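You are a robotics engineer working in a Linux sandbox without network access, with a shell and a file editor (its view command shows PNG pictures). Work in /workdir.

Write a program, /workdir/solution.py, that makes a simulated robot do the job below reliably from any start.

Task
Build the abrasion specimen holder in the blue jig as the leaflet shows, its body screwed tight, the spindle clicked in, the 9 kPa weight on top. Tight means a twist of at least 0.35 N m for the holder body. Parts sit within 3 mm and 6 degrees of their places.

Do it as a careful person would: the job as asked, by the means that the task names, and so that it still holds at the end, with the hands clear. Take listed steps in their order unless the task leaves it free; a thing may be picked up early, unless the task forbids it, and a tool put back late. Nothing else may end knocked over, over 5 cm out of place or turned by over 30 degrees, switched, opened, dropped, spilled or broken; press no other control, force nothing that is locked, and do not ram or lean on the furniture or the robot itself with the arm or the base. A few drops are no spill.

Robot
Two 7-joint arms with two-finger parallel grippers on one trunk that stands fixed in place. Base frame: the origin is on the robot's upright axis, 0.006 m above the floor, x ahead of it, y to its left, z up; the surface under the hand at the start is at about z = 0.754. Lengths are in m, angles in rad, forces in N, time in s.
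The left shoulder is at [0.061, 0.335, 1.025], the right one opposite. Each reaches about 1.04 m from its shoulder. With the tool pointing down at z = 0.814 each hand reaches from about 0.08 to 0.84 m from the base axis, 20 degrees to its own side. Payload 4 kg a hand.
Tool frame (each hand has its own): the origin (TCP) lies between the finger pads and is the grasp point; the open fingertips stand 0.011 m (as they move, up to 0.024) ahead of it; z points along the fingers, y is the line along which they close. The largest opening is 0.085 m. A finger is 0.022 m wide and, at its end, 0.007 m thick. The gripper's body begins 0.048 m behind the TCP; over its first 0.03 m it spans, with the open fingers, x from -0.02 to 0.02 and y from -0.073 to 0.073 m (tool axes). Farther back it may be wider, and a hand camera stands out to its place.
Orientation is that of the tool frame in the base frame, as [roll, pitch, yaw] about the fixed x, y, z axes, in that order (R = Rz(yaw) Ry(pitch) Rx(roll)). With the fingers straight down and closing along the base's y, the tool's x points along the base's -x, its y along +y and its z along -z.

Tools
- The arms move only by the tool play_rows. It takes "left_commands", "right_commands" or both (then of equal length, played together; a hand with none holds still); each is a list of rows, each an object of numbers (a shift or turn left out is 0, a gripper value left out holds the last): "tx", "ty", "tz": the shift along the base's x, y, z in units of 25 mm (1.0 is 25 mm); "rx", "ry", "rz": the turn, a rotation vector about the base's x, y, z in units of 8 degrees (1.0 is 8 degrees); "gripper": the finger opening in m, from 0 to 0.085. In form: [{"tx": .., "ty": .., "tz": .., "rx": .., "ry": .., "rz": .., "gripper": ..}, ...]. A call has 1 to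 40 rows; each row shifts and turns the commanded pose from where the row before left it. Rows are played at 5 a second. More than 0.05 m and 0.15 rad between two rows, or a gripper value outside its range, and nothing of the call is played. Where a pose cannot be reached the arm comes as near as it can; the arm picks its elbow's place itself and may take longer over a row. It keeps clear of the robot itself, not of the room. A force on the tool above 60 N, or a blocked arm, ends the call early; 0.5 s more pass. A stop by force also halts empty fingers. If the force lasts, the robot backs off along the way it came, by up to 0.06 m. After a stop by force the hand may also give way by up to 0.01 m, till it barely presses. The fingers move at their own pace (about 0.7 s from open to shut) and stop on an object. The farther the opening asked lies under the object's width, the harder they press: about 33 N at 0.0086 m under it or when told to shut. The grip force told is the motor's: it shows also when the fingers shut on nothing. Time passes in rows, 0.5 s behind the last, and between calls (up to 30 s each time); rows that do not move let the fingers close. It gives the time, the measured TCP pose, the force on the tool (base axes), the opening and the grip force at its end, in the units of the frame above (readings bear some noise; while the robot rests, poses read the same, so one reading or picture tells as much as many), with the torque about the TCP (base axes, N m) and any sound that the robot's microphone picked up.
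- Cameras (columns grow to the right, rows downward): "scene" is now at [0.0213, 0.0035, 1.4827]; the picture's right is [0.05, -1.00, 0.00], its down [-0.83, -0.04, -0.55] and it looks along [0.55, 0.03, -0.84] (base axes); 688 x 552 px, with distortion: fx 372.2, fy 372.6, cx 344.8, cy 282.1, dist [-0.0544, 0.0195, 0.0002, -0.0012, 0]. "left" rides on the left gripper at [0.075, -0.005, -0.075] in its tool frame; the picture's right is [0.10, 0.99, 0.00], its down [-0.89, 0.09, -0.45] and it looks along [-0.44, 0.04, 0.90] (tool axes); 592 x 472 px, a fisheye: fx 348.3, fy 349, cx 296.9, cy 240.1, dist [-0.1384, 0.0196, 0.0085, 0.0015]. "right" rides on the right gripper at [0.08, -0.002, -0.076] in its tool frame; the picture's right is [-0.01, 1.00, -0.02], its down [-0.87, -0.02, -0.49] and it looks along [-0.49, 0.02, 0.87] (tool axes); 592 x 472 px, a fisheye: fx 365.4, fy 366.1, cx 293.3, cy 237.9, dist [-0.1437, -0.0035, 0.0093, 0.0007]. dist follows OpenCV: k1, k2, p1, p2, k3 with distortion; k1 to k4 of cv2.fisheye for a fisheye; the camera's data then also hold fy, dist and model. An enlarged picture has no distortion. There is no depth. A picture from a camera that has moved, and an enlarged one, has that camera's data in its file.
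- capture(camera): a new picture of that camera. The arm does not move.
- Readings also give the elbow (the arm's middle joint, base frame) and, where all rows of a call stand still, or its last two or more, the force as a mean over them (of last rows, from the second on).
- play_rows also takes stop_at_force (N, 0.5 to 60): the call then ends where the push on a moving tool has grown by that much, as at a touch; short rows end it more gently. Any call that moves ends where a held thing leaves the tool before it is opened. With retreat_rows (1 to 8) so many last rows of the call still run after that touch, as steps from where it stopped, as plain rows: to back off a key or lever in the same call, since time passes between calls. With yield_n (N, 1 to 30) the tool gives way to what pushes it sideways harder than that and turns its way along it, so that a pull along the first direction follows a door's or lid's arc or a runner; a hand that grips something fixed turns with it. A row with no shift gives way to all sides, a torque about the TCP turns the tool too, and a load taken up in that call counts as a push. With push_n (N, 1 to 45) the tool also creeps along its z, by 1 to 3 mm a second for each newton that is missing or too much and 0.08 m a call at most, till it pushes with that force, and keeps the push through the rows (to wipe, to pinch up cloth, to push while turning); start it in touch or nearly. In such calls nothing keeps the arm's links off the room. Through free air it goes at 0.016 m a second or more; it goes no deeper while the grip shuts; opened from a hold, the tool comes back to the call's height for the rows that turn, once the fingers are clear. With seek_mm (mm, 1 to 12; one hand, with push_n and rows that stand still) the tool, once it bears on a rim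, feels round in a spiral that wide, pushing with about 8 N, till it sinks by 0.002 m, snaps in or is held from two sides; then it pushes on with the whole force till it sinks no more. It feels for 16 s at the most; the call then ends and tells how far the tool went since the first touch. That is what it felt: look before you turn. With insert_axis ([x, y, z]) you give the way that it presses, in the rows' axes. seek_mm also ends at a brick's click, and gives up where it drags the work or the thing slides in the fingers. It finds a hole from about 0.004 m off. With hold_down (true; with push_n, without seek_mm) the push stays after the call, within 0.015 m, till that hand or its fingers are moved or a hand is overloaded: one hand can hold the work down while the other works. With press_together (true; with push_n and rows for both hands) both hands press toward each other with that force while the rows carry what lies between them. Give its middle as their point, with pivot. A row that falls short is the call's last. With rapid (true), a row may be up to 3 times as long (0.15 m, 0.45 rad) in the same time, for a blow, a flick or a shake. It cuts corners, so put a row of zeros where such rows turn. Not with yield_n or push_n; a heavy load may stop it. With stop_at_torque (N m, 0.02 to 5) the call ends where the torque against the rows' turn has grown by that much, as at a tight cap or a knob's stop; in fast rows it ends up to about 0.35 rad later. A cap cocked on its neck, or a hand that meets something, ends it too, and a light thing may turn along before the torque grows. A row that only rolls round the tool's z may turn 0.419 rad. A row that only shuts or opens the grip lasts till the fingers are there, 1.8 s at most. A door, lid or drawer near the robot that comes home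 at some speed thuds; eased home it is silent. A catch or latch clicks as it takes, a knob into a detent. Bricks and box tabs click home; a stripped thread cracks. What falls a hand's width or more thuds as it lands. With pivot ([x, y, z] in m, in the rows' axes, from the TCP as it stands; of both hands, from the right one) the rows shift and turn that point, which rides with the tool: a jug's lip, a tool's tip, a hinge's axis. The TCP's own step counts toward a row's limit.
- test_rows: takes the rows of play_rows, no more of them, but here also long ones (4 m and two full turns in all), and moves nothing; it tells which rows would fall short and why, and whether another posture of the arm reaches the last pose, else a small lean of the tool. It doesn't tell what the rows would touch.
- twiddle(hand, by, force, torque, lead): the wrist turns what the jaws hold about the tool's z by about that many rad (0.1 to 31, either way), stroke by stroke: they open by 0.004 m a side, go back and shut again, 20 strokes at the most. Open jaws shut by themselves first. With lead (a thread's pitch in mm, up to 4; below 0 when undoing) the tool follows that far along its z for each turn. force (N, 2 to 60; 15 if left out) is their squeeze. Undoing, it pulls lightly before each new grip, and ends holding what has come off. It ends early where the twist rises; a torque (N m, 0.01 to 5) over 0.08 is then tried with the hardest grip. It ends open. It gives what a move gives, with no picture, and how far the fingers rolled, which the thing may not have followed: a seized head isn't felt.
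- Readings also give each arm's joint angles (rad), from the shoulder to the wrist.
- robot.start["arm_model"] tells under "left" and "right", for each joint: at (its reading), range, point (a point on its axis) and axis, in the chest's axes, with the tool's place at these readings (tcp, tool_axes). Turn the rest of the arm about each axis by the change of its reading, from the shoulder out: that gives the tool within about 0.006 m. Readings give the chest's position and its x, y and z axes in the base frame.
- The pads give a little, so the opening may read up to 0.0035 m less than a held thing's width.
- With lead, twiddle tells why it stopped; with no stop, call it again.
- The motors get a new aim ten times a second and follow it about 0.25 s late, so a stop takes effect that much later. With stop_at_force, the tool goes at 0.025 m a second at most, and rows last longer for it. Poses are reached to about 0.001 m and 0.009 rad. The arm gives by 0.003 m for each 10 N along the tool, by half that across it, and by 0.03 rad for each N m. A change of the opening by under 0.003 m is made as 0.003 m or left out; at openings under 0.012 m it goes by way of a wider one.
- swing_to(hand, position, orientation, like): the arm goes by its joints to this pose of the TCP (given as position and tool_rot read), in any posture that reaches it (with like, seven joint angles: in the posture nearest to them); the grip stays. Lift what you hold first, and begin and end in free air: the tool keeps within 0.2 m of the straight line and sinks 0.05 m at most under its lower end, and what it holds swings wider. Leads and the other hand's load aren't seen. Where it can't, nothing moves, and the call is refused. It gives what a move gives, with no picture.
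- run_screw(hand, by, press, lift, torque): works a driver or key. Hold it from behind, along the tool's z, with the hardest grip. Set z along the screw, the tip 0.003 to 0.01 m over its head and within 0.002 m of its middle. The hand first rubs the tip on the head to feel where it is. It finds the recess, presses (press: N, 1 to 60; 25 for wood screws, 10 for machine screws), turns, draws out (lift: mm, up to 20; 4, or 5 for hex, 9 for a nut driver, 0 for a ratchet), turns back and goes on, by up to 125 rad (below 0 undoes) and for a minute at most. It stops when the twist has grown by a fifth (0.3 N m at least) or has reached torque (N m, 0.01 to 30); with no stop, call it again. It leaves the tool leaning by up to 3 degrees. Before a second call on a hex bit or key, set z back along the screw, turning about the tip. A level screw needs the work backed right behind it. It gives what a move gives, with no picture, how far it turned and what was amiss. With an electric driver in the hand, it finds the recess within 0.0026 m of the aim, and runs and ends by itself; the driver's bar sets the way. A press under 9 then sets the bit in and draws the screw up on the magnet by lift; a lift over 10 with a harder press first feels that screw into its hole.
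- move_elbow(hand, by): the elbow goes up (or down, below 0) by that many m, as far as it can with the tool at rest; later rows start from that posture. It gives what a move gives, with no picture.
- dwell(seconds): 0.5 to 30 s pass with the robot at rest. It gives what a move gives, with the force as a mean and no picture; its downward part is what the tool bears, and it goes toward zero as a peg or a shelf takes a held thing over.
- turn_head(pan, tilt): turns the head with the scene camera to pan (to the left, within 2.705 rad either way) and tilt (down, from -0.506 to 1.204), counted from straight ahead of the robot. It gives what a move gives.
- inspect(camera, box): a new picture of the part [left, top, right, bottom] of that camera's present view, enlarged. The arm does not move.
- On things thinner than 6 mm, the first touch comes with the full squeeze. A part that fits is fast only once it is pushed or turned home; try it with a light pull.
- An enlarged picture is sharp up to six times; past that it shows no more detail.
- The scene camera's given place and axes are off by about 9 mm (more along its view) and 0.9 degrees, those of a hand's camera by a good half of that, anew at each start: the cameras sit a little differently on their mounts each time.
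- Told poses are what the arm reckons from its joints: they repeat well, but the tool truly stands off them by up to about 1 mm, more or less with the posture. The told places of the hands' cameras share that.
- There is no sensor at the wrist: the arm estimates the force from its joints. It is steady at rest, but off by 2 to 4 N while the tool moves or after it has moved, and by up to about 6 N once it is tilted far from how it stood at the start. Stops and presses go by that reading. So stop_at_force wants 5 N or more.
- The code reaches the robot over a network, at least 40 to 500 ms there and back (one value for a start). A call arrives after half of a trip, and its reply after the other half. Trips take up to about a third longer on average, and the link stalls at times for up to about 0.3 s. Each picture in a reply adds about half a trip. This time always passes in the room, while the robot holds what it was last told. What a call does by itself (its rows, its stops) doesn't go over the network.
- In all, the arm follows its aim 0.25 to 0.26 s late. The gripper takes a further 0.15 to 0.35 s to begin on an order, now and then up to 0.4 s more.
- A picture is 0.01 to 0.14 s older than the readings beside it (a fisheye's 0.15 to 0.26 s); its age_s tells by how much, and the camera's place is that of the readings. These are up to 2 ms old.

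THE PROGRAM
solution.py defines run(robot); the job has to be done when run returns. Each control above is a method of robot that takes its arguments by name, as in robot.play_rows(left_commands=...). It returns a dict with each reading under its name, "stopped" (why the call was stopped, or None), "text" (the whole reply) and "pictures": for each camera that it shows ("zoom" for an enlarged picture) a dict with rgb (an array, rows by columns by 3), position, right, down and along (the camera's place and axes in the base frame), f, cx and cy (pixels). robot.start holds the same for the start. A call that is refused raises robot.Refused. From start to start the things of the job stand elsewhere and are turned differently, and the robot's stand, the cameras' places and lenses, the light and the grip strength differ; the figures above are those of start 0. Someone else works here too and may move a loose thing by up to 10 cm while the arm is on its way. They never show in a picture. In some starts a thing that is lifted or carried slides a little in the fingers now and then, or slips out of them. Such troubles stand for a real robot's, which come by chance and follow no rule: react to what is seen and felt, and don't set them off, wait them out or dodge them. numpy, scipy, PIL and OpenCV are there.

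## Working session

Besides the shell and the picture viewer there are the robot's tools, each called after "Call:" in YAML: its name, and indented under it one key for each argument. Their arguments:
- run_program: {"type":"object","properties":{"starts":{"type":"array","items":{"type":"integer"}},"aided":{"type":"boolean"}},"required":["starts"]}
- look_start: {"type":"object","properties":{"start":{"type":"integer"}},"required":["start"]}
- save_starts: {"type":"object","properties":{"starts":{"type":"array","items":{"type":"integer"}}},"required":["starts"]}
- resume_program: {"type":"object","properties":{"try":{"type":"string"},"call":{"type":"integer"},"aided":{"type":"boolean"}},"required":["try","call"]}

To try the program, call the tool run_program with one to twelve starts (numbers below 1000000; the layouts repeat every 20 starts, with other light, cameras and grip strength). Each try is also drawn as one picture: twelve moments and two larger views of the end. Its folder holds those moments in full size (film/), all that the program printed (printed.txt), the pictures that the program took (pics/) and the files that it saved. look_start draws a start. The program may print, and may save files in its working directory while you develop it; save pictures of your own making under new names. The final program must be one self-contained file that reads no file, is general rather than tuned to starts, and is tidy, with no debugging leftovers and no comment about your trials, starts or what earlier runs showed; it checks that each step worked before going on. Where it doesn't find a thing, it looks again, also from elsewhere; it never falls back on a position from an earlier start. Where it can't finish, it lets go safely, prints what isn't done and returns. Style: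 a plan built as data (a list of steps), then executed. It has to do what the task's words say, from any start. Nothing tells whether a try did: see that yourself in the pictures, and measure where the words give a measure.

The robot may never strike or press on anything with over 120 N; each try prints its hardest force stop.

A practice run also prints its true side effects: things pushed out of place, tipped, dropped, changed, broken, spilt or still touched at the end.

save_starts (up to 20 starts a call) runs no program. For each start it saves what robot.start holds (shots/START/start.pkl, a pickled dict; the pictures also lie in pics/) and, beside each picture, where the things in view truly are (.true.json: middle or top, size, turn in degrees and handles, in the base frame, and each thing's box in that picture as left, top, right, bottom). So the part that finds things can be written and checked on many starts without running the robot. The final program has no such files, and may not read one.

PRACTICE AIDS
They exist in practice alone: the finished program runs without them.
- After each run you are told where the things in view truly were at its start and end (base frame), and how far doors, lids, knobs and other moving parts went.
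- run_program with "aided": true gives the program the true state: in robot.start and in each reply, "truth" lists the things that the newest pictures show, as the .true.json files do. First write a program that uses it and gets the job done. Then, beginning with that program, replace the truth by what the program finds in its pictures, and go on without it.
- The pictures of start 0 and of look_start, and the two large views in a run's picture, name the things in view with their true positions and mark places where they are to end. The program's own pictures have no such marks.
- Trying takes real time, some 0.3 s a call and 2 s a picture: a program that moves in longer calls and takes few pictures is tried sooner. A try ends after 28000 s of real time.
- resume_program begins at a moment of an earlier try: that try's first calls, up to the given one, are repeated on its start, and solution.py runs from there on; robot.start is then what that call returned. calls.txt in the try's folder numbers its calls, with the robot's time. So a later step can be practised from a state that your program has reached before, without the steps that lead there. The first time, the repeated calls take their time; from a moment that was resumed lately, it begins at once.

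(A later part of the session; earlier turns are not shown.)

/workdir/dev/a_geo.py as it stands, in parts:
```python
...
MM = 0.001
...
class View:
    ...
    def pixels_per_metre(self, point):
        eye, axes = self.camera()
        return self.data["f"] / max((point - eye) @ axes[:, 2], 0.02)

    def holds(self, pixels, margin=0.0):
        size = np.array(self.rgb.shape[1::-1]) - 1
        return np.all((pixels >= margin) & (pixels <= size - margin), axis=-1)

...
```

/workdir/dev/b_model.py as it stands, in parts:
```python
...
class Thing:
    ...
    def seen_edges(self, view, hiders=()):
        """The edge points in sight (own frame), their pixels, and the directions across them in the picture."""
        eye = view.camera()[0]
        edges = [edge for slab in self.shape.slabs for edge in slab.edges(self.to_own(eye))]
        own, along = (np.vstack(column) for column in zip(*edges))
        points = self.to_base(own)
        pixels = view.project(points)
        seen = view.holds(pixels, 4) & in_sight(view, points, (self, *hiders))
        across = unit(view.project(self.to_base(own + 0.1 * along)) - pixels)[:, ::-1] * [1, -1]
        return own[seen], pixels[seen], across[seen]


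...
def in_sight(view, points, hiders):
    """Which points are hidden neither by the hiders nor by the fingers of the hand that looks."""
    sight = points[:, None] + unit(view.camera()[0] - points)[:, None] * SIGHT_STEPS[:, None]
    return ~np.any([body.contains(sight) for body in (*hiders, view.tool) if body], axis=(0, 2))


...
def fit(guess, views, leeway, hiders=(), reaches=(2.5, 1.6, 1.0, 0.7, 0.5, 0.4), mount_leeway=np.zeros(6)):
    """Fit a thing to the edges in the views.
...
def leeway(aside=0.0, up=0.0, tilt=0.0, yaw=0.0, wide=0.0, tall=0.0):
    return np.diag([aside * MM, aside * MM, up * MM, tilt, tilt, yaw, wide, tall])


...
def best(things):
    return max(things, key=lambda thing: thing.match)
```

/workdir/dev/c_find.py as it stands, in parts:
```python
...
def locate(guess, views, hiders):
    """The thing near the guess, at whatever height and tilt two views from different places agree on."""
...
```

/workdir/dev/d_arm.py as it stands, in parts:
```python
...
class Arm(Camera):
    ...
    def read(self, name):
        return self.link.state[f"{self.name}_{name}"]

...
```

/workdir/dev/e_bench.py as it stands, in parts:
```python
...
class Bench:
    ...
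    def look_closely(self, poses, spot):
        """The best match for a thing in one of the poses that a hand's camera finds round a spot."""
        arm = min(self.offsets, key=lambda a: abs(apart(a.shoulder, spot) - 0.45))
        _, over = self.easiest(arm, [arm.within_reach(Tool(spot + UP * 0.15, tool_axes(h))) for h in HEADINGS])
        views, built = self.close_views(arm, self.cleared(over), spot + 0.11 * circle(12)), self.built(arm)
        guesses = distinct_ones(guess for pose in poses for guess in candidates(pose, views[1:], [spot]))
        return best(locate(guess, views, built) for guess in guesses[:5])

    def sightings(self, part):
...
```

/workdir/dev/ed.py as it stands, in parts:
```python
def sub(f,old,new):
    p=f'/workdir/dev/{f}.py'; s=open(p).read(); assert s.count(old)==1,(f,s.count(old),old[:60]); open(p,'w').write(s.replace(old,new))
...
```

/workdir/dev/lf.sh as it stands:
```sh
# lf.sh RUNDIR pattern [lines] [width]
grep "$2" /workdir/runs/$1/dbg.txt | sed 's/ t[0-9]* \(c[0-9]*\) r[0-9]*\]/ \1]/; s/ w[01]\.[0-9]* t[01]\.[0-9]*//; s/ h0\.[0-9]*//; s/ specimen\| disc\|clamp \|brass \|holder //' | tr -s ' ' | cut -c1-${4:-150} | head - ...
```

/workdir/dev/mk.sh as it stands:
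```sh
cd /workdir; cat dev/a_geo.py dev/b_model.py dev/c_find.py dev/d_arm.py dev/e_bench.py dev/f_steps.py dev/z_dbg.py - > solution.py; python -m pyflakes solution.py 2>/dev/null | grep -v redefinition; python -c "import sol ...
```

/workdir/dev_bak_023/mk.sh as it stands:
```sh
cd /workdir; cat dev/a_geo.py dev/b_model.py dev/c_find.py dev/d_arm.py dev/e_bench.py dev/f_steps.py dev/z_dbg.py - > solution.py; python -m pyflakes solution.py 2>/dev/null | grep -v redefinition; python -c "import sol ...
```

```bash
cd /workdir && cat dev/f_steps.py; cat dev/z_dbg.py dev/x_fault.py dev/res.py dev/ed.py dev/env.py dev/sum.sh
```

```text
# ---------------------------------------------------------------- getting ready

# wrist roll, height over the jig and shift to the side of each view that calibrates a hand's camera
CALIBRATION_VIEWS = ((2.4, 0.2, 0.08), (2.4, 0.2, -0.08), (2.4, 0.1, 0.0), (0.9, 0.13, 0.0),
                     (-0.9, 0.13, 0.0), (-2.4, 0.2, 0.06), (-2.4, 0.1, 0.0))


def find_jig(bench, _):
    for rough in spot_jig(bench.stand_back())[:4]:
        views = [camera.look_at(rough, 0.04) for camera in bench.cameras]
        jig = jig_from(views, rough)
        if jig.proven:
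            bench.jig = jig
            for view in views:
                align(view, jig)
            return
    bench.vantage = next(bench.vantages)
    raise Setback("the jig is nowhere to be seen")


def calibrate(bench, arm):
    """Fit the hand camera's mount and the jig to views from all round, and take the jig's height by touch."""
    jig, views = bench.jig, []
    for roll, height, aside in CALIBRATION_VIEWS:
        axes = tool_axes(bearing(jig.foot - arm.shoulder) + arm.side * roll)
        pose = Tool(jig.foot + UP * height + axes @ [0.7 * abs(aside), aside, 0], axes)
        bench.travel(arm, arm.within_reach(bench.cleared(arm.within_reach(pose))))
        views.append(arm.look_at(jig, 0.025))
    arm.mount[:] = 0
    jig = fit(jig_from(views, jig), views, leeway(aside=10, up=10, yaw=0.1, wide=0.1, tall=0.06),
              mount_leeway=MOUNT_LEEWAY, reaches=(14, 10, 7, 5, 3.5, 2.5, 1.6, 1.0, 0.7, 0.5, 0.5))
    if not jig.proven:
        raise Setback(f"the {arm.name} camera's views of the jig do not agree")
    _, touch = bench.easiest(arm, [Tool(jig.foot + UP * tip_lead(0.02), tool_axes(h), 0.02) for h in HEADINGS])
    bench.travel(arm, touch.raised(0.025))
    if not arm.go(touch.raised(-0.02), pace=1.2 * MM, stop_at_force=7):
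        raise Setback("the floor of the jig's pocket was not felt")
    error = arm.tool.position[2] - touch.position[2]
    arm.mount[:3] += UP * error @ views[-1].camera()[1]
    return jig.raised(error)


def calibrate_hands(bench, _):
    for arm in sorted(bench.arms, key=lambda a: apart(a.shoulder, bench.jig.foot)):
        if arm not in bench.offsets and arm.spare_reach(Tool(bench.jig.foot + UP * 0.12, tool_axes(0))) > 0:
            bench.survey()
            jig = calibrate(bench, arm)
            if not bench.offsets:
                bench.jig = replace(jig, tall=1.0)
                bench.stand_back()
                for camera in bench.cameras:
                    if camera is not arm:
                        align(camera.look_at(jig, 0.04), jig)
            bench.offsets[arm] = jig.foot - bench.jig.foot


def take_stock(bench, _):
    """Find all parts now, so that the hands keep clear of them; one that is missed is sought again in its turn."""
    bench.survey()
    for part in dict.fromkeys(step.part for step in PLAN if step.part):
        try:
            bench.find(part)
        except Setback as setback:
            print(f"Taking stock: {setback}.")
        if not all(arm.is_at(bench.parked(arm)) for arm in bench.arms):
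            bench.survey()


# ---------------------------------------------------------------- handling parts

def fetch(bench, part):
    """Find the part and lift it; returns the arm that holds it, and its stopover if it needs one."""
    bench.survey()
    bench.link.sounds.clear()
    guess = bench.find(part)
    stopover = bench.stopover(part, guess)
    arm, grasp = bench.choose_grasp(part, guess, bench.offsets, stopover)
    thing = bench.measure(arm, part, guess, grasp)
    arm, grasp = bench.choose_grasp(part, thing, [arm], stopover)
    width = part.width * thing.wide * MM
    over = grasp.over(thing, 0.004)
    if not arm.tool.is_near(over, 0.07, 0.2):
        bench.travel(arm, grasp.over(thing, 0.03))
    arm.move(over, pace=0.012, grip=over.opening)
    arm.settle(over)
    if part.soft:
        arm.grip(width + 4.8 * MM)
        arm.go(grasp, pace=MM, stop_at_force=7)
        arm.grip(width + 1.6 * MM)
        arm.grip(width - 1.6 * MM)
    else:
        arm.move(grasp, pace=0.005, stop_at_force=10)
        arm.settle(grasp)
        arm.grip(width - 0.01)
    held = arm.tool.holding(thing.righted() if part.soft else thing)
    arm.held = replace(held, foot=held.foot * [1, 0, 1]) if part.soft else held
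    arm.balked.append(grasp)
    if not feels_held(arm, part):
        raise Setback(f"the fingers did not close on the {part.shape.name}")
    arm.move(arm.tool.raised(0.009 if part.soft else 0.02), pace=0.002 if part.soft else 0.004)
    see_in_hand(bench, arm, part)
    if part.soft and abs(disc_outline(arm, part)[1]) > 0.16:
        arm.go(grasp, pace=2 * MM, stop_at_force=7)
        release(arm, part)
        raise Setback(f"the {part.shape.name} hung askew between the fingers")
    arm.balked.remove(grasp)
    bench.clutter.remove(thing)
    return arm, stopover


def feels_held(arm, part):
    if part.soft:
        return arm.read("grasp_force") < 10 and arm.held.top[2] < tip_lead(arm.tool.opening) + MM
    return abs(arm.tool.opening - part.width * arm.held.wide * MM) < 4.5 * MM


def disc_outline(arm, part):
    """Whether a soft disc shows between the fingers, and how skewed it is there; a skewed one is about to fall."""
    view, radius = arm.look_at(arm.load, 0.02), arm.held.radius
    points = plane_grid(at_height(arm.held.top, tip_lead(arm.tool.opening) - 7 * MM), 0.035, 0.5 * MM).reshape(-1, 3)
    points = points[view.sample(view.mask(part.shape.colour), arm.tool.to_base(points)) & (abs(points[:, 1]) < radius)]
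    if len(points) * (0.5 * MM)**2 < 0.25 * np.pi * radius**2:
        return False, 0.0
    return points[:, 0].mean() < arm.held.top[0] + 6 * MM, 4 * np.cov(points.T)[0, 1] / radius**2


def see_in_hand(bench, arm, part):
    """Look how the part sits between the fingers now; returns whether it has slid."""
    if part.soft:
        if not disc_outline(arm, part)[0]:
            raise Setback(f"the {part.shape.name} is not seen between the fingers")
        return False
    expected, built = arm.load, bench.built(arm)
    view = arm.look_at(expected, 0.02)
    seen = fit(expected, [view], leeway(aside=1, up=0.3, tilt=0.005, yaw=0.02), built)
    tipped = [expected.turned(arm.tool.axes[:, 1] * angle, arm.tool.position).raised(rise)
              for angle in np.linspace(-0.24, 0.24, 9) for rise in np.linspace(-0.009, 0.006, 6)]
    slid = best(slide(thing, view, 0.012, built) for thing in tipped)
    slid = fit(slid, [view], leeway(aside=2, up=2, tilt=0.04, yaw=0.05), built)
    if slid.match > seen.match + 0.05:
        seen = slid
    if seen.match < 0.8 * part.shape.proof:
        raise Setback(f"the {part.shape.name} is not seen between the fingers")
    arm.held = arm.tool.holding(seen)
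    return np.linalg.norm(seen.foot - expected.foot) > 2 * MM


def line_up(bench, arm, part):
    """Bring the held part just over its place; returns the pose in which it would be seated."""
    seat, summit = bench.seat(part, arm), bench.summit(arm)
    yaws = seat.yaw + HEADINGS[::6 if part.shape.slabs[0].sides else 1]
    _, seated = bench.easiest(arm, [arm.tool.putting(arm.held, seat.foot, turn(UP * yaw)) for yaw in yaws])
    axes = seated.carrying(arm.held).axes
    for _ in range(4):
        bench.travel(arm, arm.tool.putting(arm.held, summit + UP * 0.02, axes))
        if not see_in_hand(bench, arm, part):
            break
    hover = arm.tool.putting(arm.held, summit + UP * 0.004, axes)
    if part.soft:
        hover = hover.over(bench.in_jig(RING, 0, arm), 1.2 * MM)
    arm.move(hover, pace=0.005)
    arm.settle(hover, arm.held.foot)
    return arm.tool.putting(arm.held, seat.foot, axes)


def lower(bench, arm, part):
    """Lower the held part till it rests, feeling round for the way in where it stops short."""
    for _ in range(3):
        seated = line_up(bench, arm, part)

        def is_down():
            return arm.tool.position[2] < seated.position[2] + part.slack * MM

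        arm.go(seated.raised(-0.004), pace=1.6 * MM, stop_at_force=7)
        if not is_down():
            arm.rest(2, push_n=10, seek_mm=3, insert_axis=[0, 0, -1])
        if is_down():
            return
        arm.move(arm.tool.raised(0.02), pace=0.005)
    raise Setback(f"the {part.shape.name} does not go down into its place")


def release(arm, part):
    for wider in (3.6, 6.0) if part.soft else (max(14.0, 30.0 - part.width),):
        arm.grip(arm.tool.opening + wider * MM)
    arm.held = None
    arm.go(arm.tool.raised(0.05), pace=0.015)


def put_down(bench, arm, part, place):
    poses = [arm.tool.putting(arm.held, place.foot, place.axes @ turn(UP * yaw)) for yaw in np.arange(0, 6.3, 0.03)]
    _, pose = bench.easiest(arm, poses)
    with suppress(Setback):
        bench.travel(arm, pose.raised(0.025))
    floor = pose.position[2] - (0 if part.soft else 0.02)
    arm.go(arm.tool.raised(floor - arm.tool.position[2]), pace=2 * MM, stop_at_force=7)
    release(arm, part)
    bench.places[part.shape] = place if place.fallen else place.righted().resting(place.hull()[:, 2].min())


def set_in(bench, part):
    arm, stopover = fetch(bench, part)
    if stopover:
        put_down(bench, arm, part, stopover)
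        bench.laid_out = stopover
    else:
        lower(bench, arm, part)
        release(arm, part)


def lay_in(bench, part):
    """The fingers do not fit into the ring beside a disc, so they let it go right over the rim."""
    if part.shape not in bench.astray:
        arm, _ = fetch(bench, part)
        line_up(bench, arm, part)
        release(arm, part)
    else:
        nudge_into_ring(bench, part)


def nudge_into_ring(bench, part):
    """Shove a disc that has caught on the rim to the middle, and pat it down."""
    arm = bench.hand_over_jig()
    ring, seat = bench.in_jig(RING, 0, arm), bench.seat(part, arm)
    headings = bearing(bench.astray.pop(part.shape) - ring.foot) + np.array([-0.5, 0.5]) * np.pi
    _, pose = bench.easiest(arm, [Tool(ring.foot, tool_axes(h), 2 * seat.radius).over(ring, 0.8 * MM) for h in headings])
    reach_down(bench, arm, replace(pose, opening=0.075))
    for opening in np.linspace(0.06, pose.opening, 4):
        arm.grip(opening)
    arm.grip(pose.opening + 0.01)
    arm.move(pose.raised(0.02), pace=0.005)
    arm.grip(0.0)
    arm.settle(pose.raised(0.02))
    arm.go(replace(pose, opening=0.0).over(seat, 0.5 * MM), pace=2 * MM, stop_at_force=9)
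    arm.go(pose.raised(0.05), pace=0.01)


def reach_down(bench, arm, pose):
    """Bring the open hand round what is built in the jig."""
    over = max((pose.over(thing, 0.012) for thing in bench.built(arm)), key=lambda p: p.position[2])
    if apart(arm.tool.position, over.position) < 0.01 and arm.tool.is_near(over, 0.1, 0.2):
        arm.move(over, pace=0.012, grip=over.opening)
    else:
        bench.travel(arm, over)
    arm.move(pose, pace=0.005, stop_at_force=10)
    arm.settle(pose)


def click_in(bench, part):
    arm = bench.hand_over_jig()
    reach_down(bench, *bench.choose_grasp(part, bench.seat(part, arm), [arm]))
    arm.grip(0.0)
    for push in (15, 30, 45):
        if not heard_click(bench):
            arm.rest(5, push_n=push, insert_axis=[0, 0, -1])
    arm.ease_off()
    release(arm, part)


def free_sector(bench, arm, part):
    """The pose from which the hand can turn the part farthest clockwise, that angle, and what speaks against it."""
    thing = bench.seat(part, arm)
    poses = [bench.grasp_pose(part, thing, bearing(thing.foot - arm.shoulder) + roll) for roll in np.arange(-2.6, 2.65, 0.1)]
    costs = ndimage.maximum_filter1d([bench.awkwardness(arm, pose) for pose in poses], 11, mode="constant", cval=np.inf)
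    runs, _ = ndimage.label(costs <= costs.min() + 0.08)
    longest = np.flatnonzero(runs == np.bincount(runs, runs > 0).argmax())
    return poses[min(longest[-1] + 5, len(poses) - 1)], 0.1 * (len(longest) + 9), costs.min()


def screw_tight(bench, part):
    arm, start, sweep, _ = min(((arm, *free_sector(bench, arm, part)) for arm in bench.offsets),
                               key=lambda o: o[3] - 0.1 * o[2] + apart(o[0].tool.position, bench.jig.foot))
    reach_down(bench, arm, start)
    width = part.width * bench.jig.wide * MM

    def stroke(angle, pace, torque):
        """Grip, turn clockwise, let go and turn back; returns whether the twist rose to the torque."""
        arm.grip(width - 0.01)
        resisted, turned = arm.spin(-angle, pace, stop_at_torque=torque)
        arm.grip(width + 0.008)
        arm.spin(-turned, 0.41)
        arm.move(replace(start, opening=arm.tool.opening))
        return resisted

    for _ in range(int(45 / sweep)):
        if stroke(sweep, 0.35, 0.5):
            stroke(1.0, 0.04, 0.75)
            bench.tight = stroke(0.5, 0.04, 0.55)
        if bench.tight:
            break
    arm.move(arm.tool.raised(0.06), pace=0.015)


def let_go(bench, part):
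    """Put what a hand still holds back where it came from, open the hands, and look afresh."""
    for arm in bench.arms:
        if arm.held and feels_held(arm, part) and (not part.soft or disc_outline(arm, part)[0]):
            place = bench.places[part.shape]
            put_down(bench, arm, part, place.righted() if part.soft else place)
        arm.held = None
        arm.grip(max(arm.tool.opening + 0.012, 0.03))
    if bench.jig:
        bench.survey()


# ---------------------------------------------------------------- checks

def sits_in_place(bench, part):
    arm = bench.hand_over_jig()
    seat = bench.seat(part, arm)
    view = arm.look_at(seat, 0.02)
    others = [thing for thing in bench.built(arm) if thing.shape is not part.shape]
    seen = fit(seat, [view], leeway(aside=1, up=1, tilt=0.02, yaw=0.03), others)
    coloured = view.sample(view.mask(part.shape.colour), seen.skin()).mean() > 0.35
    return seen.proven and coloured and np.linalg.norm(seen.middle - seat.middle) < 3 * MM and seen.tilt < 0.09


def lies_in_ring(bench, part):
    """Whether the disc's colour and edge show it flat on the ring's floor; notes where it has caught if it has."""
    arm = bench.hand_over_jig()
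    jig, ring = bench.built(arm)[:2]
    view = arm.look_at(ring, 0.02)
    seen_ring = fit(ring, [view], leeway(aside=1, yaw=0.03), [jig])
    seat = bench.seat(part, arm)
    seat = fit(replace(seat, foot=seat.foot + seen_ring.foot - ring.foot), [view], leeway(aside=0.5, up=0.5, tilt=0.01),
               [seen_ring], reaches=(1.6, 1.0, 0.7))
    floor = seat.to_base(np.vstack([radius * circle(24) for radius in (5, 11, 16)]) + UP * part.shape.height)
    rim = seen_ring.to_base(22 * circle(48) + UP * RING.height)
    on_floor, on_rim = (view.sample(view.mask(part.shape.colour), points)
                        for points in (floor[in_sight(view, floor, [seen_ring])], rim))
    if seat.match > 0.77 and on_floor.mean() > 0.9 and on_rim.mean() < 0.08:
        return True
    if on_floor.mean() > 0.3:
        bench.astray[part.shape] = np.average(rim, axis=0, weights=on_rim + 1e-6)
    return False


def heard_click(bench):
    return any("snap" in sound or "click" in sound for sound in bench.link.sounds)


# ---------------------------------------------------------------- the plan

@dataclass(frozen=True)
class Step:
    says: str
    do: Callable
    check: Callable
    part: Part = None


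DISC_PERCHES = (24, 0, 10, 12)
TRIES = 8

PLAN = [
    Step("find the jig", find_jig, lambda bench, _: bench.jig is not None),
    Step("calibrate the hands on the jig", calibrate_hands, lambda bench, _: bool(bench.offsets)),
    Step("take stock of the parts", take_stock, lambda bench, _: bool(bench.places)),
    Step("seat the clamp ring in the jig", set_in, sits_in_place,
         Part(RING, width=45, grip=8.5, base=JIG, seat=0, tilts=(0.25, 0.5, 1.65))),
    Step("lay the cloth specimen in the ring", lay_in, lies_in_ring,
         Part(CLOTH, width=38, grip=-5, base=RING, seat=2.8, perches=DISC_PERCHES, soft=True)),
    Step("lay the foam disc on the cloth", lay_in, lies_in_ring,
         Part(FOAM, width=38, grip=-5, base=CLOTH, seat=1.5, perches=DISC_PERCHES, soft=True, rival=INSERT)),
    Step("set the brass insert on the foam", set_in, sits_in_place,
         Part(INSERT, width=14, grip=13, base=FOAM, seat=3, tilts=(0.25, 0.5, 2.05))),
    Step("set the holder body on the ring", set_in, sits_in_place,
         Part(BODY, width=56, grip=3, base=RING, seat=14.4, tilts=(0.25, 0.5, 2.13))),
    Step("screw the holder body tight", screw_tight, lambda bench, part: bench.tight and sits_in_place(bench, part),
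         Part(BODY, width=56, grip=2, base=RING, seat=10.2)),
    Step("stand the spindle in the body", set_in, sits_in_place,
         Part(SPINDLE, width=8, grip=71.5, base=BODY, seat=27, slack=4, perches=(17, 12, 0),
              tilts=(1.25, 1.54, 1.85), low_grips=(19, 38), laid=-1.54)),
    Step("click the spindle home", click_in, lambda bench, part: heard_click(bench) and sits_in_place(bench, part),
         Part(SPINDLE, width=8, grip=72.5, base=BODY, seat=26.4)),
    Step("put the 9 kPa weight on the spindle", set_in, sits_in_place,
         Part(WEIGHT, width=56, grip=4, base=SPINDLE, seat=69, slack=4, tilts=(0.25, 0.5, 1.57), rival=THICK_WEIGHT)),
]


def carry_out(step, bench):
    """Try a step until its check holds; returns whether it does."""
    for _ in range(TRIES):
        for action in (step.do, let_go):
            try:
                action(bench, step.part)
                if not step.check(bench, step.part):
                    break
                if step.part:
                    bench.add_to_stack(step.part)
                return True
            except Setback as setback:
                print(f"While trying to {step.says}: {setback}.")
    return False


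def run(robot):
    bench = Bench(robot)
    left_over = list(itertools.dropwhile(lambda step: carry_out(step, bench), PLAN))
    try:
        for arm in bench.arms:
            bench.park(arm)
    except Setback as setback:
        print(f"While clearing the hands: {setback}.")
    print("Not done: " + "; ".join(step.says for step in left_over) + "." if left_over else "The holder is built.")


# ======== dev logging
import pickle as _pk, time as _tm, traceback as _tb
np.set_printoptions(precision=2,suppress=True,linewidth=200)
_R0=_tm.time(); _N=[0]; TRUTH={}; _T=[0]; _B=[None]
_TN={'clamp ring':'clamp ring','cloth specimen':'cloth specimen','foam disc':'foam disc','brass insert':'brass insert','holder body':'holder body','spindle':'holder spindle','9 kPa weight':'thin loading weight'}
def dbg(*a):
    with open('dbg.txt','a') as f: print(f'[{_N[0]} t{_T[0]:.0f} c{_tm.process_time():.0f} r{_tm.time()-_R0:.0f}]',*a,file=f)
_call=Link.call
def _logged(self,name,**k):
    r=_call(self,name,**k); _N[0]+=1; _T[0]=self.state['t']
    h=k.get('hand') or ('left' if 'left_commands' in k else 'right' if 'right_commands' in k else None)
    if h:
        with open('trace.txt','a') as f: print(_N[0],'t%.1f'%_T[0],name[:5],h[0],len(k.get(h+'_commands',[])),np.round(np.array(self.state[h+'_position'])*1000,1).tolist(),self.state[h+'_tool_rot'],'F',self.state[h+'_contact_force'],'g',self.state[h+'_grip_width'],'q',np.round(self.state[h+'_joint angles'],2).tolist(),file=f)
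    for t in r.get('truth') or []: TRUTH[t['name']]=dict(t,n=_N[0])
    extra=[l for l in r['text'].split('\n') if l and not l.startswith(('t:','left_','right_','chest','head pan','taken')) and 'joints allow' not in l and 'has an f' not in l]
    if r['stopped'] or extra: dbg('  call',{a:b for a,b in k.items() if 'commands' not in a},[x.split('; the commanded pose')[0].replace('the force on the tool changed by as much as was asked','force')[:160] for x in extra])
    for cam,p in r.get('pictures',{}).items():
        d=dict(p); d['rgb']=cv2.imencode('.png',p['rgb'])[1]
        b=_B[0]; mount={c.name:c.mount.copy() for c in b.cameras}[k['camera']] if b else None
        with open('log.pks','ab') as f: _pk.dump(dict(n=_N[0],cam=k.get('camera'),kind=cam,pic=d,mount=mount,state={a:b for a,b in self.state.items() if a not in('pictures','arm_model','text')}),f)
    return r
Link.call=_logged
def _tup(t): return None if t is None else (t.shape.name,t.foot,t.axes,t.wide,t.tall,t.match)
def _keep(tag,**k):
    with open('log.pks','ab') as f: _pk.dump(dict(n=_N[0],tag=tag,**k),f)
def _d(t):
    T=TRUTH.get(_TN.get(t.shape.name)); s=f'{t.shape.name} m{t.match:.2f} at {np.round(t.foot*1000,1)} tilt {np.degrees(t.tilt):.1f} w{t.wide:.3f} t{t.tall:.3f}'
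    if T and T['n']>=_N[0]-3: s+=f" err {np.round((t.middle-T['centre'])*1000,1)} ttilt {T['tilt']} h{T['size'][2]}"
    return s
def _hook(owner,name,show):
    f=getattr(owner,name) if owner else globals()[name]
    def g(*a,**k):
        r=f(*a,**k); show(r,*a,**k); return r
    if owner: setattr(owner,name,g)
    else: globals()[name]=g
_FITS=[]
_hook(None,'fit',lambda r,*a,**k:_FITS.append(r))
_hook(Bench,'__init__',lambda r,b,*a:_B.__setitem__(0,b))
_hook(Bench,'confirm',lambda r,b,c,p,g:dbg('confirm',c.name,'g%.2f'%g.match,_d(r)))
_hook(Bench,'cross_check',lambda r,b,c,g:dbg('cross',_d(r),[round(f.match,2) for f in _FITS[-5:]]))
_hook(None,'locate',lambda r,g,*a:(dbg('locate',_d(r)),_keep('locate',guess=_tup(g),thing=_tup(r))))
_hook(Bench,'likely_spot',lambda r,*a:dbg('NOTE spot',r*1000))
_hook(Bench,'measure',lambda r,*a:(dbg('measure',_d(r)),_keep('measure',thing=_tup(r))))
_hook(Bench,'choose_grasp',lambda r,b,p,t,a,goal=None:dbg('grasp',r[0].name,'roll %.2f lean %.2f'%(r[0].roll(r[1]),np.arctan2(t.axes[:,2]@r[1].axes[:,0],-t.axes[:,2]@r[1].axes[:,2])),'at %.0f'%t.to_own(r[1].to_base(UP*0.018))[2],('NOTE stopover %s %s'%(goal.middle,goal.axes[:,2])) if goal else '','awk %.2f'%b.awkwardness(*r),['STRIKES '+o.shape.name for o in b.known() if o.shape is not p.shape and r[1].strikes(o.hull())] or ''))
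_hook(None,'calibrate',lambda r,b,a:dbg('calib',a.name,_d(r),'yaw %.3f'%r.yaw,'mount',a.mount*1000))
_hook(None,'see_in_hand',lambda r,b,a,p:(dbg('inhand',r,_d(a.load),'held',a.held.foot*1000,'near %.2f wide %.2f'%(_FITS[-2].match,_FITS[-1].match),'open',a.tool.opening,a.read('grasp_force')),_keep('inhand',thing=_tup(a.load))))
_hook(None,'lower',lambda r,b,a,p:dbg('lowered',(a.load.foot-b.seat(p,a).foot)*1000,a.read('contact_force')))
_hook(None,'free_sector',lambda r,b,a,p:dbg('sector',a.name,'roll %.2f sweep %.2f cost %.2f'%(a.roll(r[0]),r[1],r[2])))
_hook(Arm,'spin',lambda r,a,angle,pace,**k:k and dbg('spin',angle,r,a.read('ft_torque')[2],a.read('grasp_force')))
_hook(None,'disc_outline',lambda r,a,p:dbg('outline',r[0],'%.2f'%r[1]))
_release=release
def release(arm,part):
    dbg('release',arm.read('contact_force'),arm.tool.opening); _release(arm,part)
_carry=carry_out
def _state(b):
    return dict(jig=_tup(b.jig),mounts={c.name:c.mount.copy() for c in b.cameras},offsets={a.name:o for a,o in b.offsets.items()},places=[_tup(t) for t in b.places.values()],stack={s.name:h for s,h in b.stack.items()},heights=list(b.heights),park=b.park_height)
def carry_out(step,bench):
    dbg('==',step.says); _keep('state',says=step.says,bench=_state(bench))
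    def do(b,p):
        try: step.do(b,p)
        except Setback as e: dbg('SETBACK',e,[f.name for f in _tb.extract_tb(e.__traceback__) if f.name!='g'][1:]); raise
    def check(b,p):
        k=len(_FITS)
        try: r=step.check(b,p)
        except Setback as e: dbg('SETBACK in check',e); raise
        T=p and TRUTH.get(_TN[p.shape.name])
        dbg('check',r,(_d(_FITS[-1])+' off %s'%((_FITS[-1].middle-b.seat(p).middle)*1000)) if len(_FITS)>k else (T and (T['centre'],T['tilt'],T['foot_top_z'],T['n'])))
        return r
    return _carry(replace(step,do=do,check=check),bench)
def resume(robot,S,says,first):
    shapes={s.name:s for s in (JIG,RING,CLOTH,FOAM,INSERT,BODY,SPINDLE,WEIGHT)}
    mk=lambda t:Thing(shapes[t[0]],*t[1:])
    robot.start['pictures']={c:robot.capture(camera=c)['pictures'][c] for c in('scene','left','right')}; _N[0]+=3
    b=Bench(robot); b.jig=mk(S['jig']); b.park_height=S['park']; b.heights=S['heights']
    for c in b.cameras: c.mount[:]=S['mounts'][c.name]
    b.offsets={a:S['offsets'][a.name] for a in b.arms if a.name in S['offsets']}
    b.places={mk(t).shape:mk(t) for t in S['places']}; b.stack={shapes[n]:h for n,h in S['stack'].items()}
    b.last_looks={s:(b.vantage,View(first,b.head.mount)) for s in b.places}; b.survey()
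    return b,PLAN[[s.says for s in PLAN].index(says):]

# ======== practice only: the program lets parts fall by itself to exercise its recoveries
_RINGS=np.array([[0.393, 0.196], [0.603, -0.068], [0.257, 0.02], [0.518, 0.033], [0.652, -0.232], [0.412, 0.021], [0.267, 0.023], [0.636, -0.217], [0.503, -0.249], [0.375, 0.104], [0.398, -0.009], [0.312, -0.231], [0.492, 0.084], [0.313, -0.12], [0.447, -0.11], [0.639, -0.077], [0.461, 0.168], [0.447, -0.01], [0.384, -0.314], [0.743, 0.183]])
_DONE=set(); _LAY=[]
_line_up=line_up
def line_up(bench,arm,part):
    if not _LAY: _LAY.append(int(np.argmin(np.linalg.norm(_RINGS-bench.places[RING].foot[:2],axis=1))) if RING in bench.places else -1)
    key=part.shape.name.split()[0 if part.soft else -1]
    f=FAULTS.get(_LAY[0],FAULTS[-1]).get(key)
    if f is None or key in _DONE: return _line_up(bench,arm,part)
    _DONE.add(key)
    if f>1:
        r=_line_up(bench,arm,part); g=arm.aim.shifted(level(_LAY[0])*f*MM); arm.go(g); arm.settle(g); dbg('NOTE offset',key,f); return r
    t=arm.tool; way=(bench.jig.foot-t.position)*[1,1,0]
    g=bench.cleared(t.shifted(way-unit(way)*f),arm.held)
    bench.travel(arm,g); h=arm.load.foot[2]-bench.table; o=arm.tool.opening
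    arm.grip(o+0.012); arm.rest(5); arm.grip(o if part.soft else o-0.01); arm.look(); T=TRUTH[_TN[part.shape.name]]
    dbg('NOTE dropped',key,'from %.0f'%(h*1000),T['centre'],'tilt',T['tilt'],'over table %.0f'%((T['foot_top_z'][0]-bench.table)*1000))
    return _line_up(bench,arm,part)
# python dev/res.py NSTEPS RUN.. | sh dev/mk.sh ; picks run by camera focal length and step by robot time
import sys,pickle,base64
exec(open('/workdir/dev/ld.py').read())
D=[]
for run in sys.argv[2:]:
    L=loads(run); t=0; S=[]
    for e in L:
        if 'pic' in e: t=e['state']['t']
        if e.get('tag')=='state':
            P=[x for x in L if x.get('kind')=='scene']; p=dict(([x for x in P if x['n']>e['n']]+P[-1:])[0]['pic']); p['rgb']=cv2.imencode('.jpg',p['rgb'],[1,95])[1]
            S.append((t,e['says'],e['bench'],p))
    D.append((p,S))
print(f'''
import base64 as _b64
_D=_pk.loads(_b64.b64decode({base64.b64encode(pickle.dumps(D))!r}))
def run(robot):
    f=robot.capture(camera='scene')['pictures']['scene']['f']; _N[0]+=1
    p,S=min(_D,key=lambda d:abs(d[0]['f']-f))
    _,says,S,p=[s for s in S if s[0]<=robot.start['t']+0.01][-1]; p['rgb']=cv2.imdecode(p['rgb'],1)
    bench,steps=resume(robot,S,says,p)
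    if steps[0].do is lay_in and steps[0].check(bench,steps[0].part): bench.add_to_stack(steps.pop(0).part)
    for step in steps[:{sys.argv[1]}]:
        if not carry_out(step,bench): print('FAILED',step.says); break
''')
def sub(f,old,new):
    p=f'/workdir/dev/{f}.py'; s=open(p).read(); assert s.count(old)==1,(f,s.count(old),old[:60]); open(p,'w').write(s.replace(old,new))
def span(f,a,b,new):
    p=f'/workdir/dev/{f}.py'; s=open(p).read(); i=s.index(a); j=s.index(b,i+1) if b else len(s); open(p,'w').write(s[:i]+new+s[j:])
for f in ('ld','a_geo','b_model','c_find','d_arm','e_bench','f_steps'): exec(compile(open(f'/workdir/dev/{f}.py').read(),f,'exec'))
import time,glob
NAMES={'clamp ring':RING,'cloth specimen':CLOTH,'foam disc':FOAM,'brass insert':INSERT,'holder body':BODY,'holder spindle':SPINDLE,'thin loading weight':WEIGHT}
def survey_data(s):
    run=glob.glob(f'/workdir/runs/01[23]_start{s}')[0].split('/')[-1]
    L=loads(run); T=pickle.load(open(f'/workdir/runs/{run}/truth.pkl','rb'))
    M={c:np.zeros(6) for c in('scene','left','right')}
    V=[View(e['pic'],M[e['cam']]) for e in L]
    return V,T,M
def aligned(s):
    V,T,M=survey_data(s); m,j=pickle.load(open('/workdir/tmp/al.pkl','rb'))[s]
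    for c in M: M[c][:]=m[c]
    return V,T,Thing(JIG,*j)
def true_thing(T,n,jig):
    t=T[n]; return Thing(NAMES.get(n,WEIGHT),at_height(t['centre'],t['foot_top_z'][0]),turn(UP*np.radians(t['yaw'])),jig.wide,jig.tall)
SH={s.name:s for s in (JIG,RING,CLOTH,FOAM,INSERT,BODY,SPINDLE,WEIGHT)}
def mk(t): return Thing(SH[t[0]],*t[1:])
def vw(e):
    s=e['state']; c=e['cam']
    tool=None if c=='scene' else Tool(np.array(s[c+'_position']),Rotation.from_euler('xyz',s[c+'_tool_rot']).as_matrix(),s[c+'_grip_width'])
    return View(e['pic'],e['mount'].copy(),tool)
def tr(e): return {t['name']:t for t in e['state'].get('truth') or []}
for d in /workdir/runs/$1_start*; do echo "## $(basename $d) $(tail -1 $d/dbg.txt | cut -d']' -f1)"; grep "SETBACK\|inhand True\|out of reach\|left the tool\|heard\|seek\|lean -\?0\.[1-9]\|NOTE\|STRIKES" $d/dbg.txt | sed 's/ c[0-9]* r[0-9]*\]/]/' | sed "s/ specimen\| disc\|clamp \|brass \|holder \|between the fingers\|'//g" | cut -c1-${3:-190} | head -${2:-12}; done
```

```bash
cd /workdir && cp -r dev dev_bak_026 && cat tmp/c2.py && python - <<'E'
exec(open('dev/ed.py').read())
sub('b_model','''        seen = view.holds(pixels, 4) & in_sight(view, points, (self, *hiders))
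''','''        seen = np.flatnonzero(view.holds(pixels, 4) & in_sight(view, points, (self, *hiders)))
        cells = np.rint(pixels[seen] / (1.5 * MM * view.pixels_per_metre(self.middle))) @ [1, 1j]
        seen = seen[np.sort(np.unique(cells, return_index=True)[1])]
''')
sub('b_model','''"""The edge points in sight (own frame), their pixels, and the directions across them in the picture."""''','''"""Evenly spread edge points in sight (own frame), their pixels, and the directions across them there."""''')
sub('e_bench','''        return best(locate(guess, views, built) for guess in guesses[:5])
''','''        return best(fit(locate(guess, views, built), views, leeway(aside=1, up=1), built, reaches=(0.55,))
                    for guess in guesses[:5])
''')
E
timeout 550 python tmp/c2.py > tmp/c2.out 2>&1; wc -l tmp/c2.out; head -5 tmp/c2.out
```

```text
exec(open('/workdir/dev/env.py').read())
np.set_printoptions(precision=1,suppress=True)
for run,n,step,l,e,S in pickle.load(open('/workdir/tmp/disc_checks.pkl','rb')):
    jig=mk(S['jig']); off=S['offsets'][e['cam']]; v=vw(e)
    sh=CLOTH if 'cloth specimen' in step else FOAM
    ring=replace(jig,shape=RING,foot=jig.foot+off)
    ring=fit(ring,[v],leeway(aside=1,yaw=0.03),[replace(jig,foot=jig.foot+off)])
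    seat=replace(ring,shape=sh).raised((2.8 if sh is CLOTH else 4.3)*MM*jig.tall)
    s=fit(seat,[v],leeway(aside=0.5,up=0.5,tilt=0.01),[ring],reaches=(1.6,1.0,0.7))
    T=tr(e).get(sh.name)
    print(run[2:],n,sh.name[:4],l[6:11],'m%.2f'%s.match,(s.middle-seat.middle)*1000,'tilt %.1f'%np.degrees(s.tilt),'T',T and (T['tilt'],round((T['centre'][2]-seat.middle[2])*1000)))
68 tmp/c2.out
7_start30 156 clot True  m0.94 [-0.   0.3 -0.2] tilt 0.0 T (0, 0)
7_start30 183 foam True  m0.96 [ 0.3 -0.  -0.2] tilt 0.0 T (0, -1)
7_start31 153 clot False m0.60 [0. 0. 0.] tilt 0.0 T (12, 74)
7_start31 198 clot False m0.70 [-0.1 -0.1  0.1] tilt 0.0 T (0, -12)
7_start31 249 clot False m0.66 [-0.1 -0.1  0.1] tilt 0.0 T (0, -12)
```

```bash
cd /workdir && awk '{print $3,$4,$5,$(NF-1),$NF}' tmp/c2.out | sort -k3 | tr '\n' ';' | sed 's/clot/c/g; s/foam/f/g; s/True/T/g; s/False/F/g'
```

```text
f F m0.30 (0, 22);f F m0.32 (0, 22);f F m0.33 (0, 22);f F m0.33 (9, 24);f F m0.34 (0, 22);c F m0.43 (35, 8);c F m0.45 (6, 69);f T m0.48 (15, 8);c F m0.60 (12, 74);c F m0.65 (17, -8);c F m0.65 (20, -7);c F m0.66 (0, -12);c F m0.67 (149, -3);c F m0.67 (17, -8);c T m0.67 (20, 7);c F m0.69 (149, -3);c F m0.69 (17, -8);c F m0.69 (17, -8);c F m0.69 (17, -8);c F m0.69 (17, -8);c F m0.70 (0, -12);c F m0.70 (17, -8);c F m0.71 (149, -3);c F m0.71 (149, -3);c F m0.71 (149, -3);c F m0.71 (17, -8);f F m0.75 (20, -4);c F m0.76 (17, 2);c F m0.76 (17, 2);f F m0.77 (15, -5);c F m0.77 (17, 2);f F m0.78 (20, -4);c F m0.80 (17, 2);f F m0.80 (20, -4);f F m0.81 (20, -4);f F m0.81 (20, -4);f F m0.81 (20, -4);f F m0.82 (20, -4);f F m0.82 (20, -4);f F m0.82 (20, -4);c F m0.86 (0, 9);c T m0.90 (0, 0);c T m0.90 (0, 0);c T m0.91 (0, 0);c T m0.91 (0, 0);f T m0.91 (0, 0);f F m0.91 (0, 9);c T m0.93 (0, 0);c T m0.94 (0, 0);c T m0.94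 (0, 0);c T m0.94 (0, 0);c T m0.94 (0, 0);f T m0.94 (0, 0);f T m0.94 (0, 0);c T m0.95 (0, 0);f T m0.95 (0, 0);f T m0.96 (0, -1);c T m0.96 (0, 0);c T m0.96 (0, 0);c T m0.96 (0, 0);f T m0.96 (0, 0);f T m0.97 (0, 0);f T m0.97 (0, 0);f T m0.98 (0, -1);c T m0.98 (0, 0);f T m0.98 (0, 0);f T m0.98 (0, 0);f T m0.98 (0, 1);
```

```bash
cd /workdir && python - <<'E'
exec(open('dev/ed.py').read())
sub('f_steps','seat.match > 0.77','seat.match > 0.8')
E
(python dev/res.py 1 023_start21 023_start20; echo "TRIES=3") | sh dev/mk.sh; sh dev/lf.sh 023_start20 "NOTE\|==" 20 160; sed -n 464,472p runs/023_start20/calls.txt | cut -c1-150
```

```text
[0 c0] == find the jig
[11 c3] == calibrate the hands on the jig
[66 c11] == take stock of the parts
[96 c22] == seat the ring in the jig
[159 c30] == lay the cloth in the ring
[192 c31] NOTE offset cloth 4
[196 c31] == lay the foam on the cloth
[225 c33] NOTE dropped foam from 72 [0.574, 0.092, 0.767] tilt 20 over table 3
[345 c49] == set the insert on the foam
[377 c51] NOTE dropped insert from 40 [0.518, 0.073, 0.778] tilt 0 over table 10
[434 c56] == set the body on the ring
[465 c58] NOTE dropped body from 55 [0.458, 0.049, 0.776] tilt 122 over table -19
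464 633.4 s play_rows
465 633.4 s capture
466 634.7 s play_rows
467 636.7 s play_rows
468 636.7 s inspect
469 638.4 s play_rows
470 639.4 s play_rows
471 641.0 s play_rows
472 642.9 s play_rows
```

Call:
resume_program:
  try: "023_start21"
  call: 221
  aided: true

```text
start 21: the program ran to its end; ended at 432 s after 70 calls; force stops 0; side effects: none; picture: runs/027_start21/film.png
truly, at the start (base frame, m): clamp ring middle [0.603, -0.068, 0.699], turned -11.0 degrees; cloth specimen middle [0.49, 0.122, 0.715], turned -85.0 degrees; foam disc middle [0.485, 0.183, 0.716], turned -85.0 degrees; brass insert middle [0.494, -0.222, 0.703], turned -42.0 degrees; thin loading weight middle [0.427, -0.06, 0.701], turned 118.0 degrees; holder body middle [0.392, 0.211, 0.71], turned 109.0 degrees; holder spindle middle [0.51, 0.064, 0.755], turned -109.0 degrees; reagent jar middle [0.656, 0.118, 0.753], turned -123.0 degrees; disc stand middle [0.489, 0.133, 0.705], turned -85.0 degrees; leaflet middle [0.802, -0.182, 0.819], turned -112.0 degrees; label middle [0.56, 0.423, 0.763], turned -101.0 degrees; label feeder middle [0.601, 0.415, 0.726], turned -101.0 degrees; thick loading weight middle [0.35, -0.326, 0.705], turned -70.0 degrees; blue mailer right inner wall middle [0.591, 0.576, 0.691], turned to 0.0 degrees (shut 90.0, open 0.0)
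truly, at the end (base frame, m): clamp ring middle [0.493, -0.094, 0.709], turned 19.0 degrees; cloth specimen middle [0.496, -0.093, 0.711], turned -82.0 degrees; foam disc middle [0.485, 0.183, 0.716], turned -85.0 degrees; brass insert middle [0.494, -0.222, 0.703], turned -42.0 degrees; thin loading weight middle [0.427, -0.06, 0.701], turned 118.0 degrees; holder body middle [0.392, 0.211, 0.71], turned 109.0 degrees; holder spindle middle [0.51, 0.064, 0.755], turned -109.0 degrees; disc stand middle [0.489, 0.133, 0.705], turned -85.0 degrees; reagent jar middle [0.656, 0.118, 0.753], turned -123.0 degrees; thick loading weight middle [0.35, -0.326, 0.705], turned -70.0 degrees; leaflet middle [0.802, -0.182, 0.819], turned -112.0 degrees; label middle [0.56, 0.423, 0.763], turned -101.0 degrees; label feeder middle [0.601, 0.415, 0.726], turned -101.0 degrees; blue mailer right front ear middle [0.52, 0.657, 0.691], turned to -0.0 degrees (shut 90.0, open 0.0); blue mailer right inner wall middle [0.591, 0.576, 0.691], turned to 0.0 degrees (shut 90.0, open 0.0); blue mailer right wall top middle [0.595, 0.607, 0.691], turned to 0.0 degrees (shut 90.0, open 0.0)
truly, parts that move: blue mailer right inner wall turns from 90 (shut) to 0 (open) degrees: 0 at the start, 0 to 0 on the way, 0 at the end; blue mailer right front ear turns from 90 (shut) to 0 (open) degrees: -0 at the start, -0 to -0 on the way, -0 at the end; blue mailer right wall top turns from 90 (shut) to 0 (open) degrees: 0 at the start, 0 to 0 on the way, 0 at the end; blue mailer right outer wall turns from 90 (shut) to 0 (open) degrees: -0 at the start, -0 to -0 on the way, -0 at the end
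FAILED lay the cloth specimen in the ring
```

```bash
cd /workdir && cat runs/027_start21/dbg.txt | cut -c1-200 | head -40; cat dev/tr.sh dev/show.py; sh dev/tr.sh 027_start21 10 30 150
```

```text
[12 t339 c1 r223] == lay the cloth specimen in the ring
[28 t366 c1 r242] check False cloth specimen m0.74 at [492.8 -93.4 702.9] tilt 0.0 w0.959 t1.024 err [-2.2 -0.4 -7.3] ttilt 29 h0.002 off [-0.04  0.72  0.01]
[48 t398 c1 r263] check False cloth specimen m0.67 at [492.9 -93.7 702.9] tilt 0.0 w0.959 t1.024 err [-3.1 -0.7 -7.3] ttilt 28 h0.002 off [ 0.09  0.41 -0.02]
[70 t432 c1 r284] check False cloth specimen m0.62 at [492.8 -94.  702.9] tilt 0.0 w0.959 t1.024 err [-3.2 -1.  -7.3] ttilt 28 h0.002 off [ 0.02  0.13 -0.03]
awk -v a=$2 -v b=$3 '{if($1>=a&&$1<=b)print}' /workdir/runs/$1/trace.txt | sed 's/ play_//; s/ t[0-9.]* / /; s/,//g' | cut -c1-${4:-95}
exec(open('/workdir/dev/ld.py').read())
run=sys.argv[1]; ns=[]
for a in sys.argv[4:]:
    ns+=list(range(int(a.split('-')[0]),int(a.split('-')[-1])+1))
L=[e for e in loads(run) if e['n'] in ns and 'pic' in e]
mont([e['pic']['rgb'][...,::-1] for e in L],int(sys.argv[2]),'/workdir/tmp/a.png',int(sys.argv[3]),[e['n'] for e in L])
11 r 18 [492.6 -94.4 856.7] [3.136 -0.004 0.0] F [-1.2 2.7 -0.5] g 0.0853 q [0.2 0.69 -0.48 1.61 0.38 0.94 -0.82]
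13 r 7 [492.9 -94.4 743.4] [3.139 0.002 0.607] F [0.5 1.2 1.1] g 0.0752 q [0.18 0.92 -0.53 1.68 0.64 0.74 -0.42]
14 r 3 [493.0 -94.4 740.8] [3.139 0.002 0.607] F [0.7 -0.3 -0.5] g 0.0752 q [0.18 0.92 -0.53 1.68 0.65 0.73 -0.42]
15 r 2 [493.1 -94.4 740.9] [3.139 0.002 0.607] F [0.6 -0.3 -0.4] g 0.0752 q [0.18 0.92 -0.53 1.68 0.65 0.73 -0.42]
16 r 2 [493.1 -94.3 741.9] [3.139 0.0 0.607] F [0.2 -0.3 -0.1] g 0.0752 q [0.18 0.92 -0.53 1.68 0.65 0.73 -0.42]
17 r 2 [492.2 -94.5 742.1] [3.139 0.0 0.607] F [-0.1 -0.4 0.4] g 0.0603 q [0.18 0.92 -0.53 1.68 0.65 0.73 -0.42]
18 r 2 [492.2 -94.5 742.1] [3.139 0.002 0.607] F [-0.3 -0.2 0.4] g 0.0524 q [0.18 0.92 -0.53 1.68 0.65 0.73 -0.42]
19 r 2 [492.7 -94.5 742.2] [3.139 0.002 0.607] F [-0.3 1.2 1.0] g 0.0444 q [0.18 0.92 -0.53 1.68 0.65 0.73 -0.42]
20 r 2 [492.6 -94.3 742.2] [3.139 0.0 0.607] F [-0.3 1.2 0.9] g 0.0364 q [0.18 0.92 -0.53 1.68 0.65 0.73 -0.42]
21 r 2 [492.6 -94.3 742.2] [3.139 0.0 0.607] F [-0.4 1.2 0.8] g 0.0463 q [0.18 0.92 -0.53 1.68 0.65 0.73 -0.42]
22 r 7 [492.3 -93.8 761.7] [3.139 0.0 0.607] F [-0.3 -0.1 -1.2] g 0.0463 q [0.17 0.88 -0.55 1.67 0.62 0.77 -0.4]
23 r 2 [492.2 -93.9 761.5] [3.139 0.002 0.607] F [-0.4 0.2 -1.1] g 0.0 q [0.17 0.88 -0.55 1.67 0.62 0.77 -0.4]
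24 r 2 [493.5 -93.9 761.8] [3.139 0.002 0.607] F [-0.9 1.2 0.0] g 0.0 q [0.16 0.88 -0.55 1.67 0.62 0.77 -0.4]
25 r 2 [493.0 -94.0 761.7] [3.139 0.002 0.607] F [0.4 0.8 -0.4] g 0.0 q [0.17 0.88 -0.55 1.67 0.62 0.77 -0.4]
26 r 19 [492.5 -94.0 729.8] [3.139 0.002 0.607] F [0.7 1.9 1.7] g 0.0 q [0.19 0.94 -0.51 1.68 0.65 0.7 -0.43]
27 r 9 [492.4 -94.5 792.2] [3.139 0.0 0.607] F [-0.4 2.1 -1.7] g 0.0 q [0.14 0.83 -0.59 1.66 0.59 0.84 -0.38]
29 r 6 [492.3 -94.4 744.3] [3.14 0.0 0.098] F [1.8 2.1 1.5] g 0.0752 q [0.25 0.88 -0.4 1.68 0.5 0.69 -0.81]
30 r 3 [492.5 -94.5 744.5] [3.14 0.0 0.099] F [1.7 1.9 1.5] g 0.0752 q [0.25 0.88 -0.4 1.68 0.5 0.69 -0.81]
```

```bash
cd /workdir && python dev/show.py 027_start21 4 400 12 28 48 70
```

```text
(no output)
```

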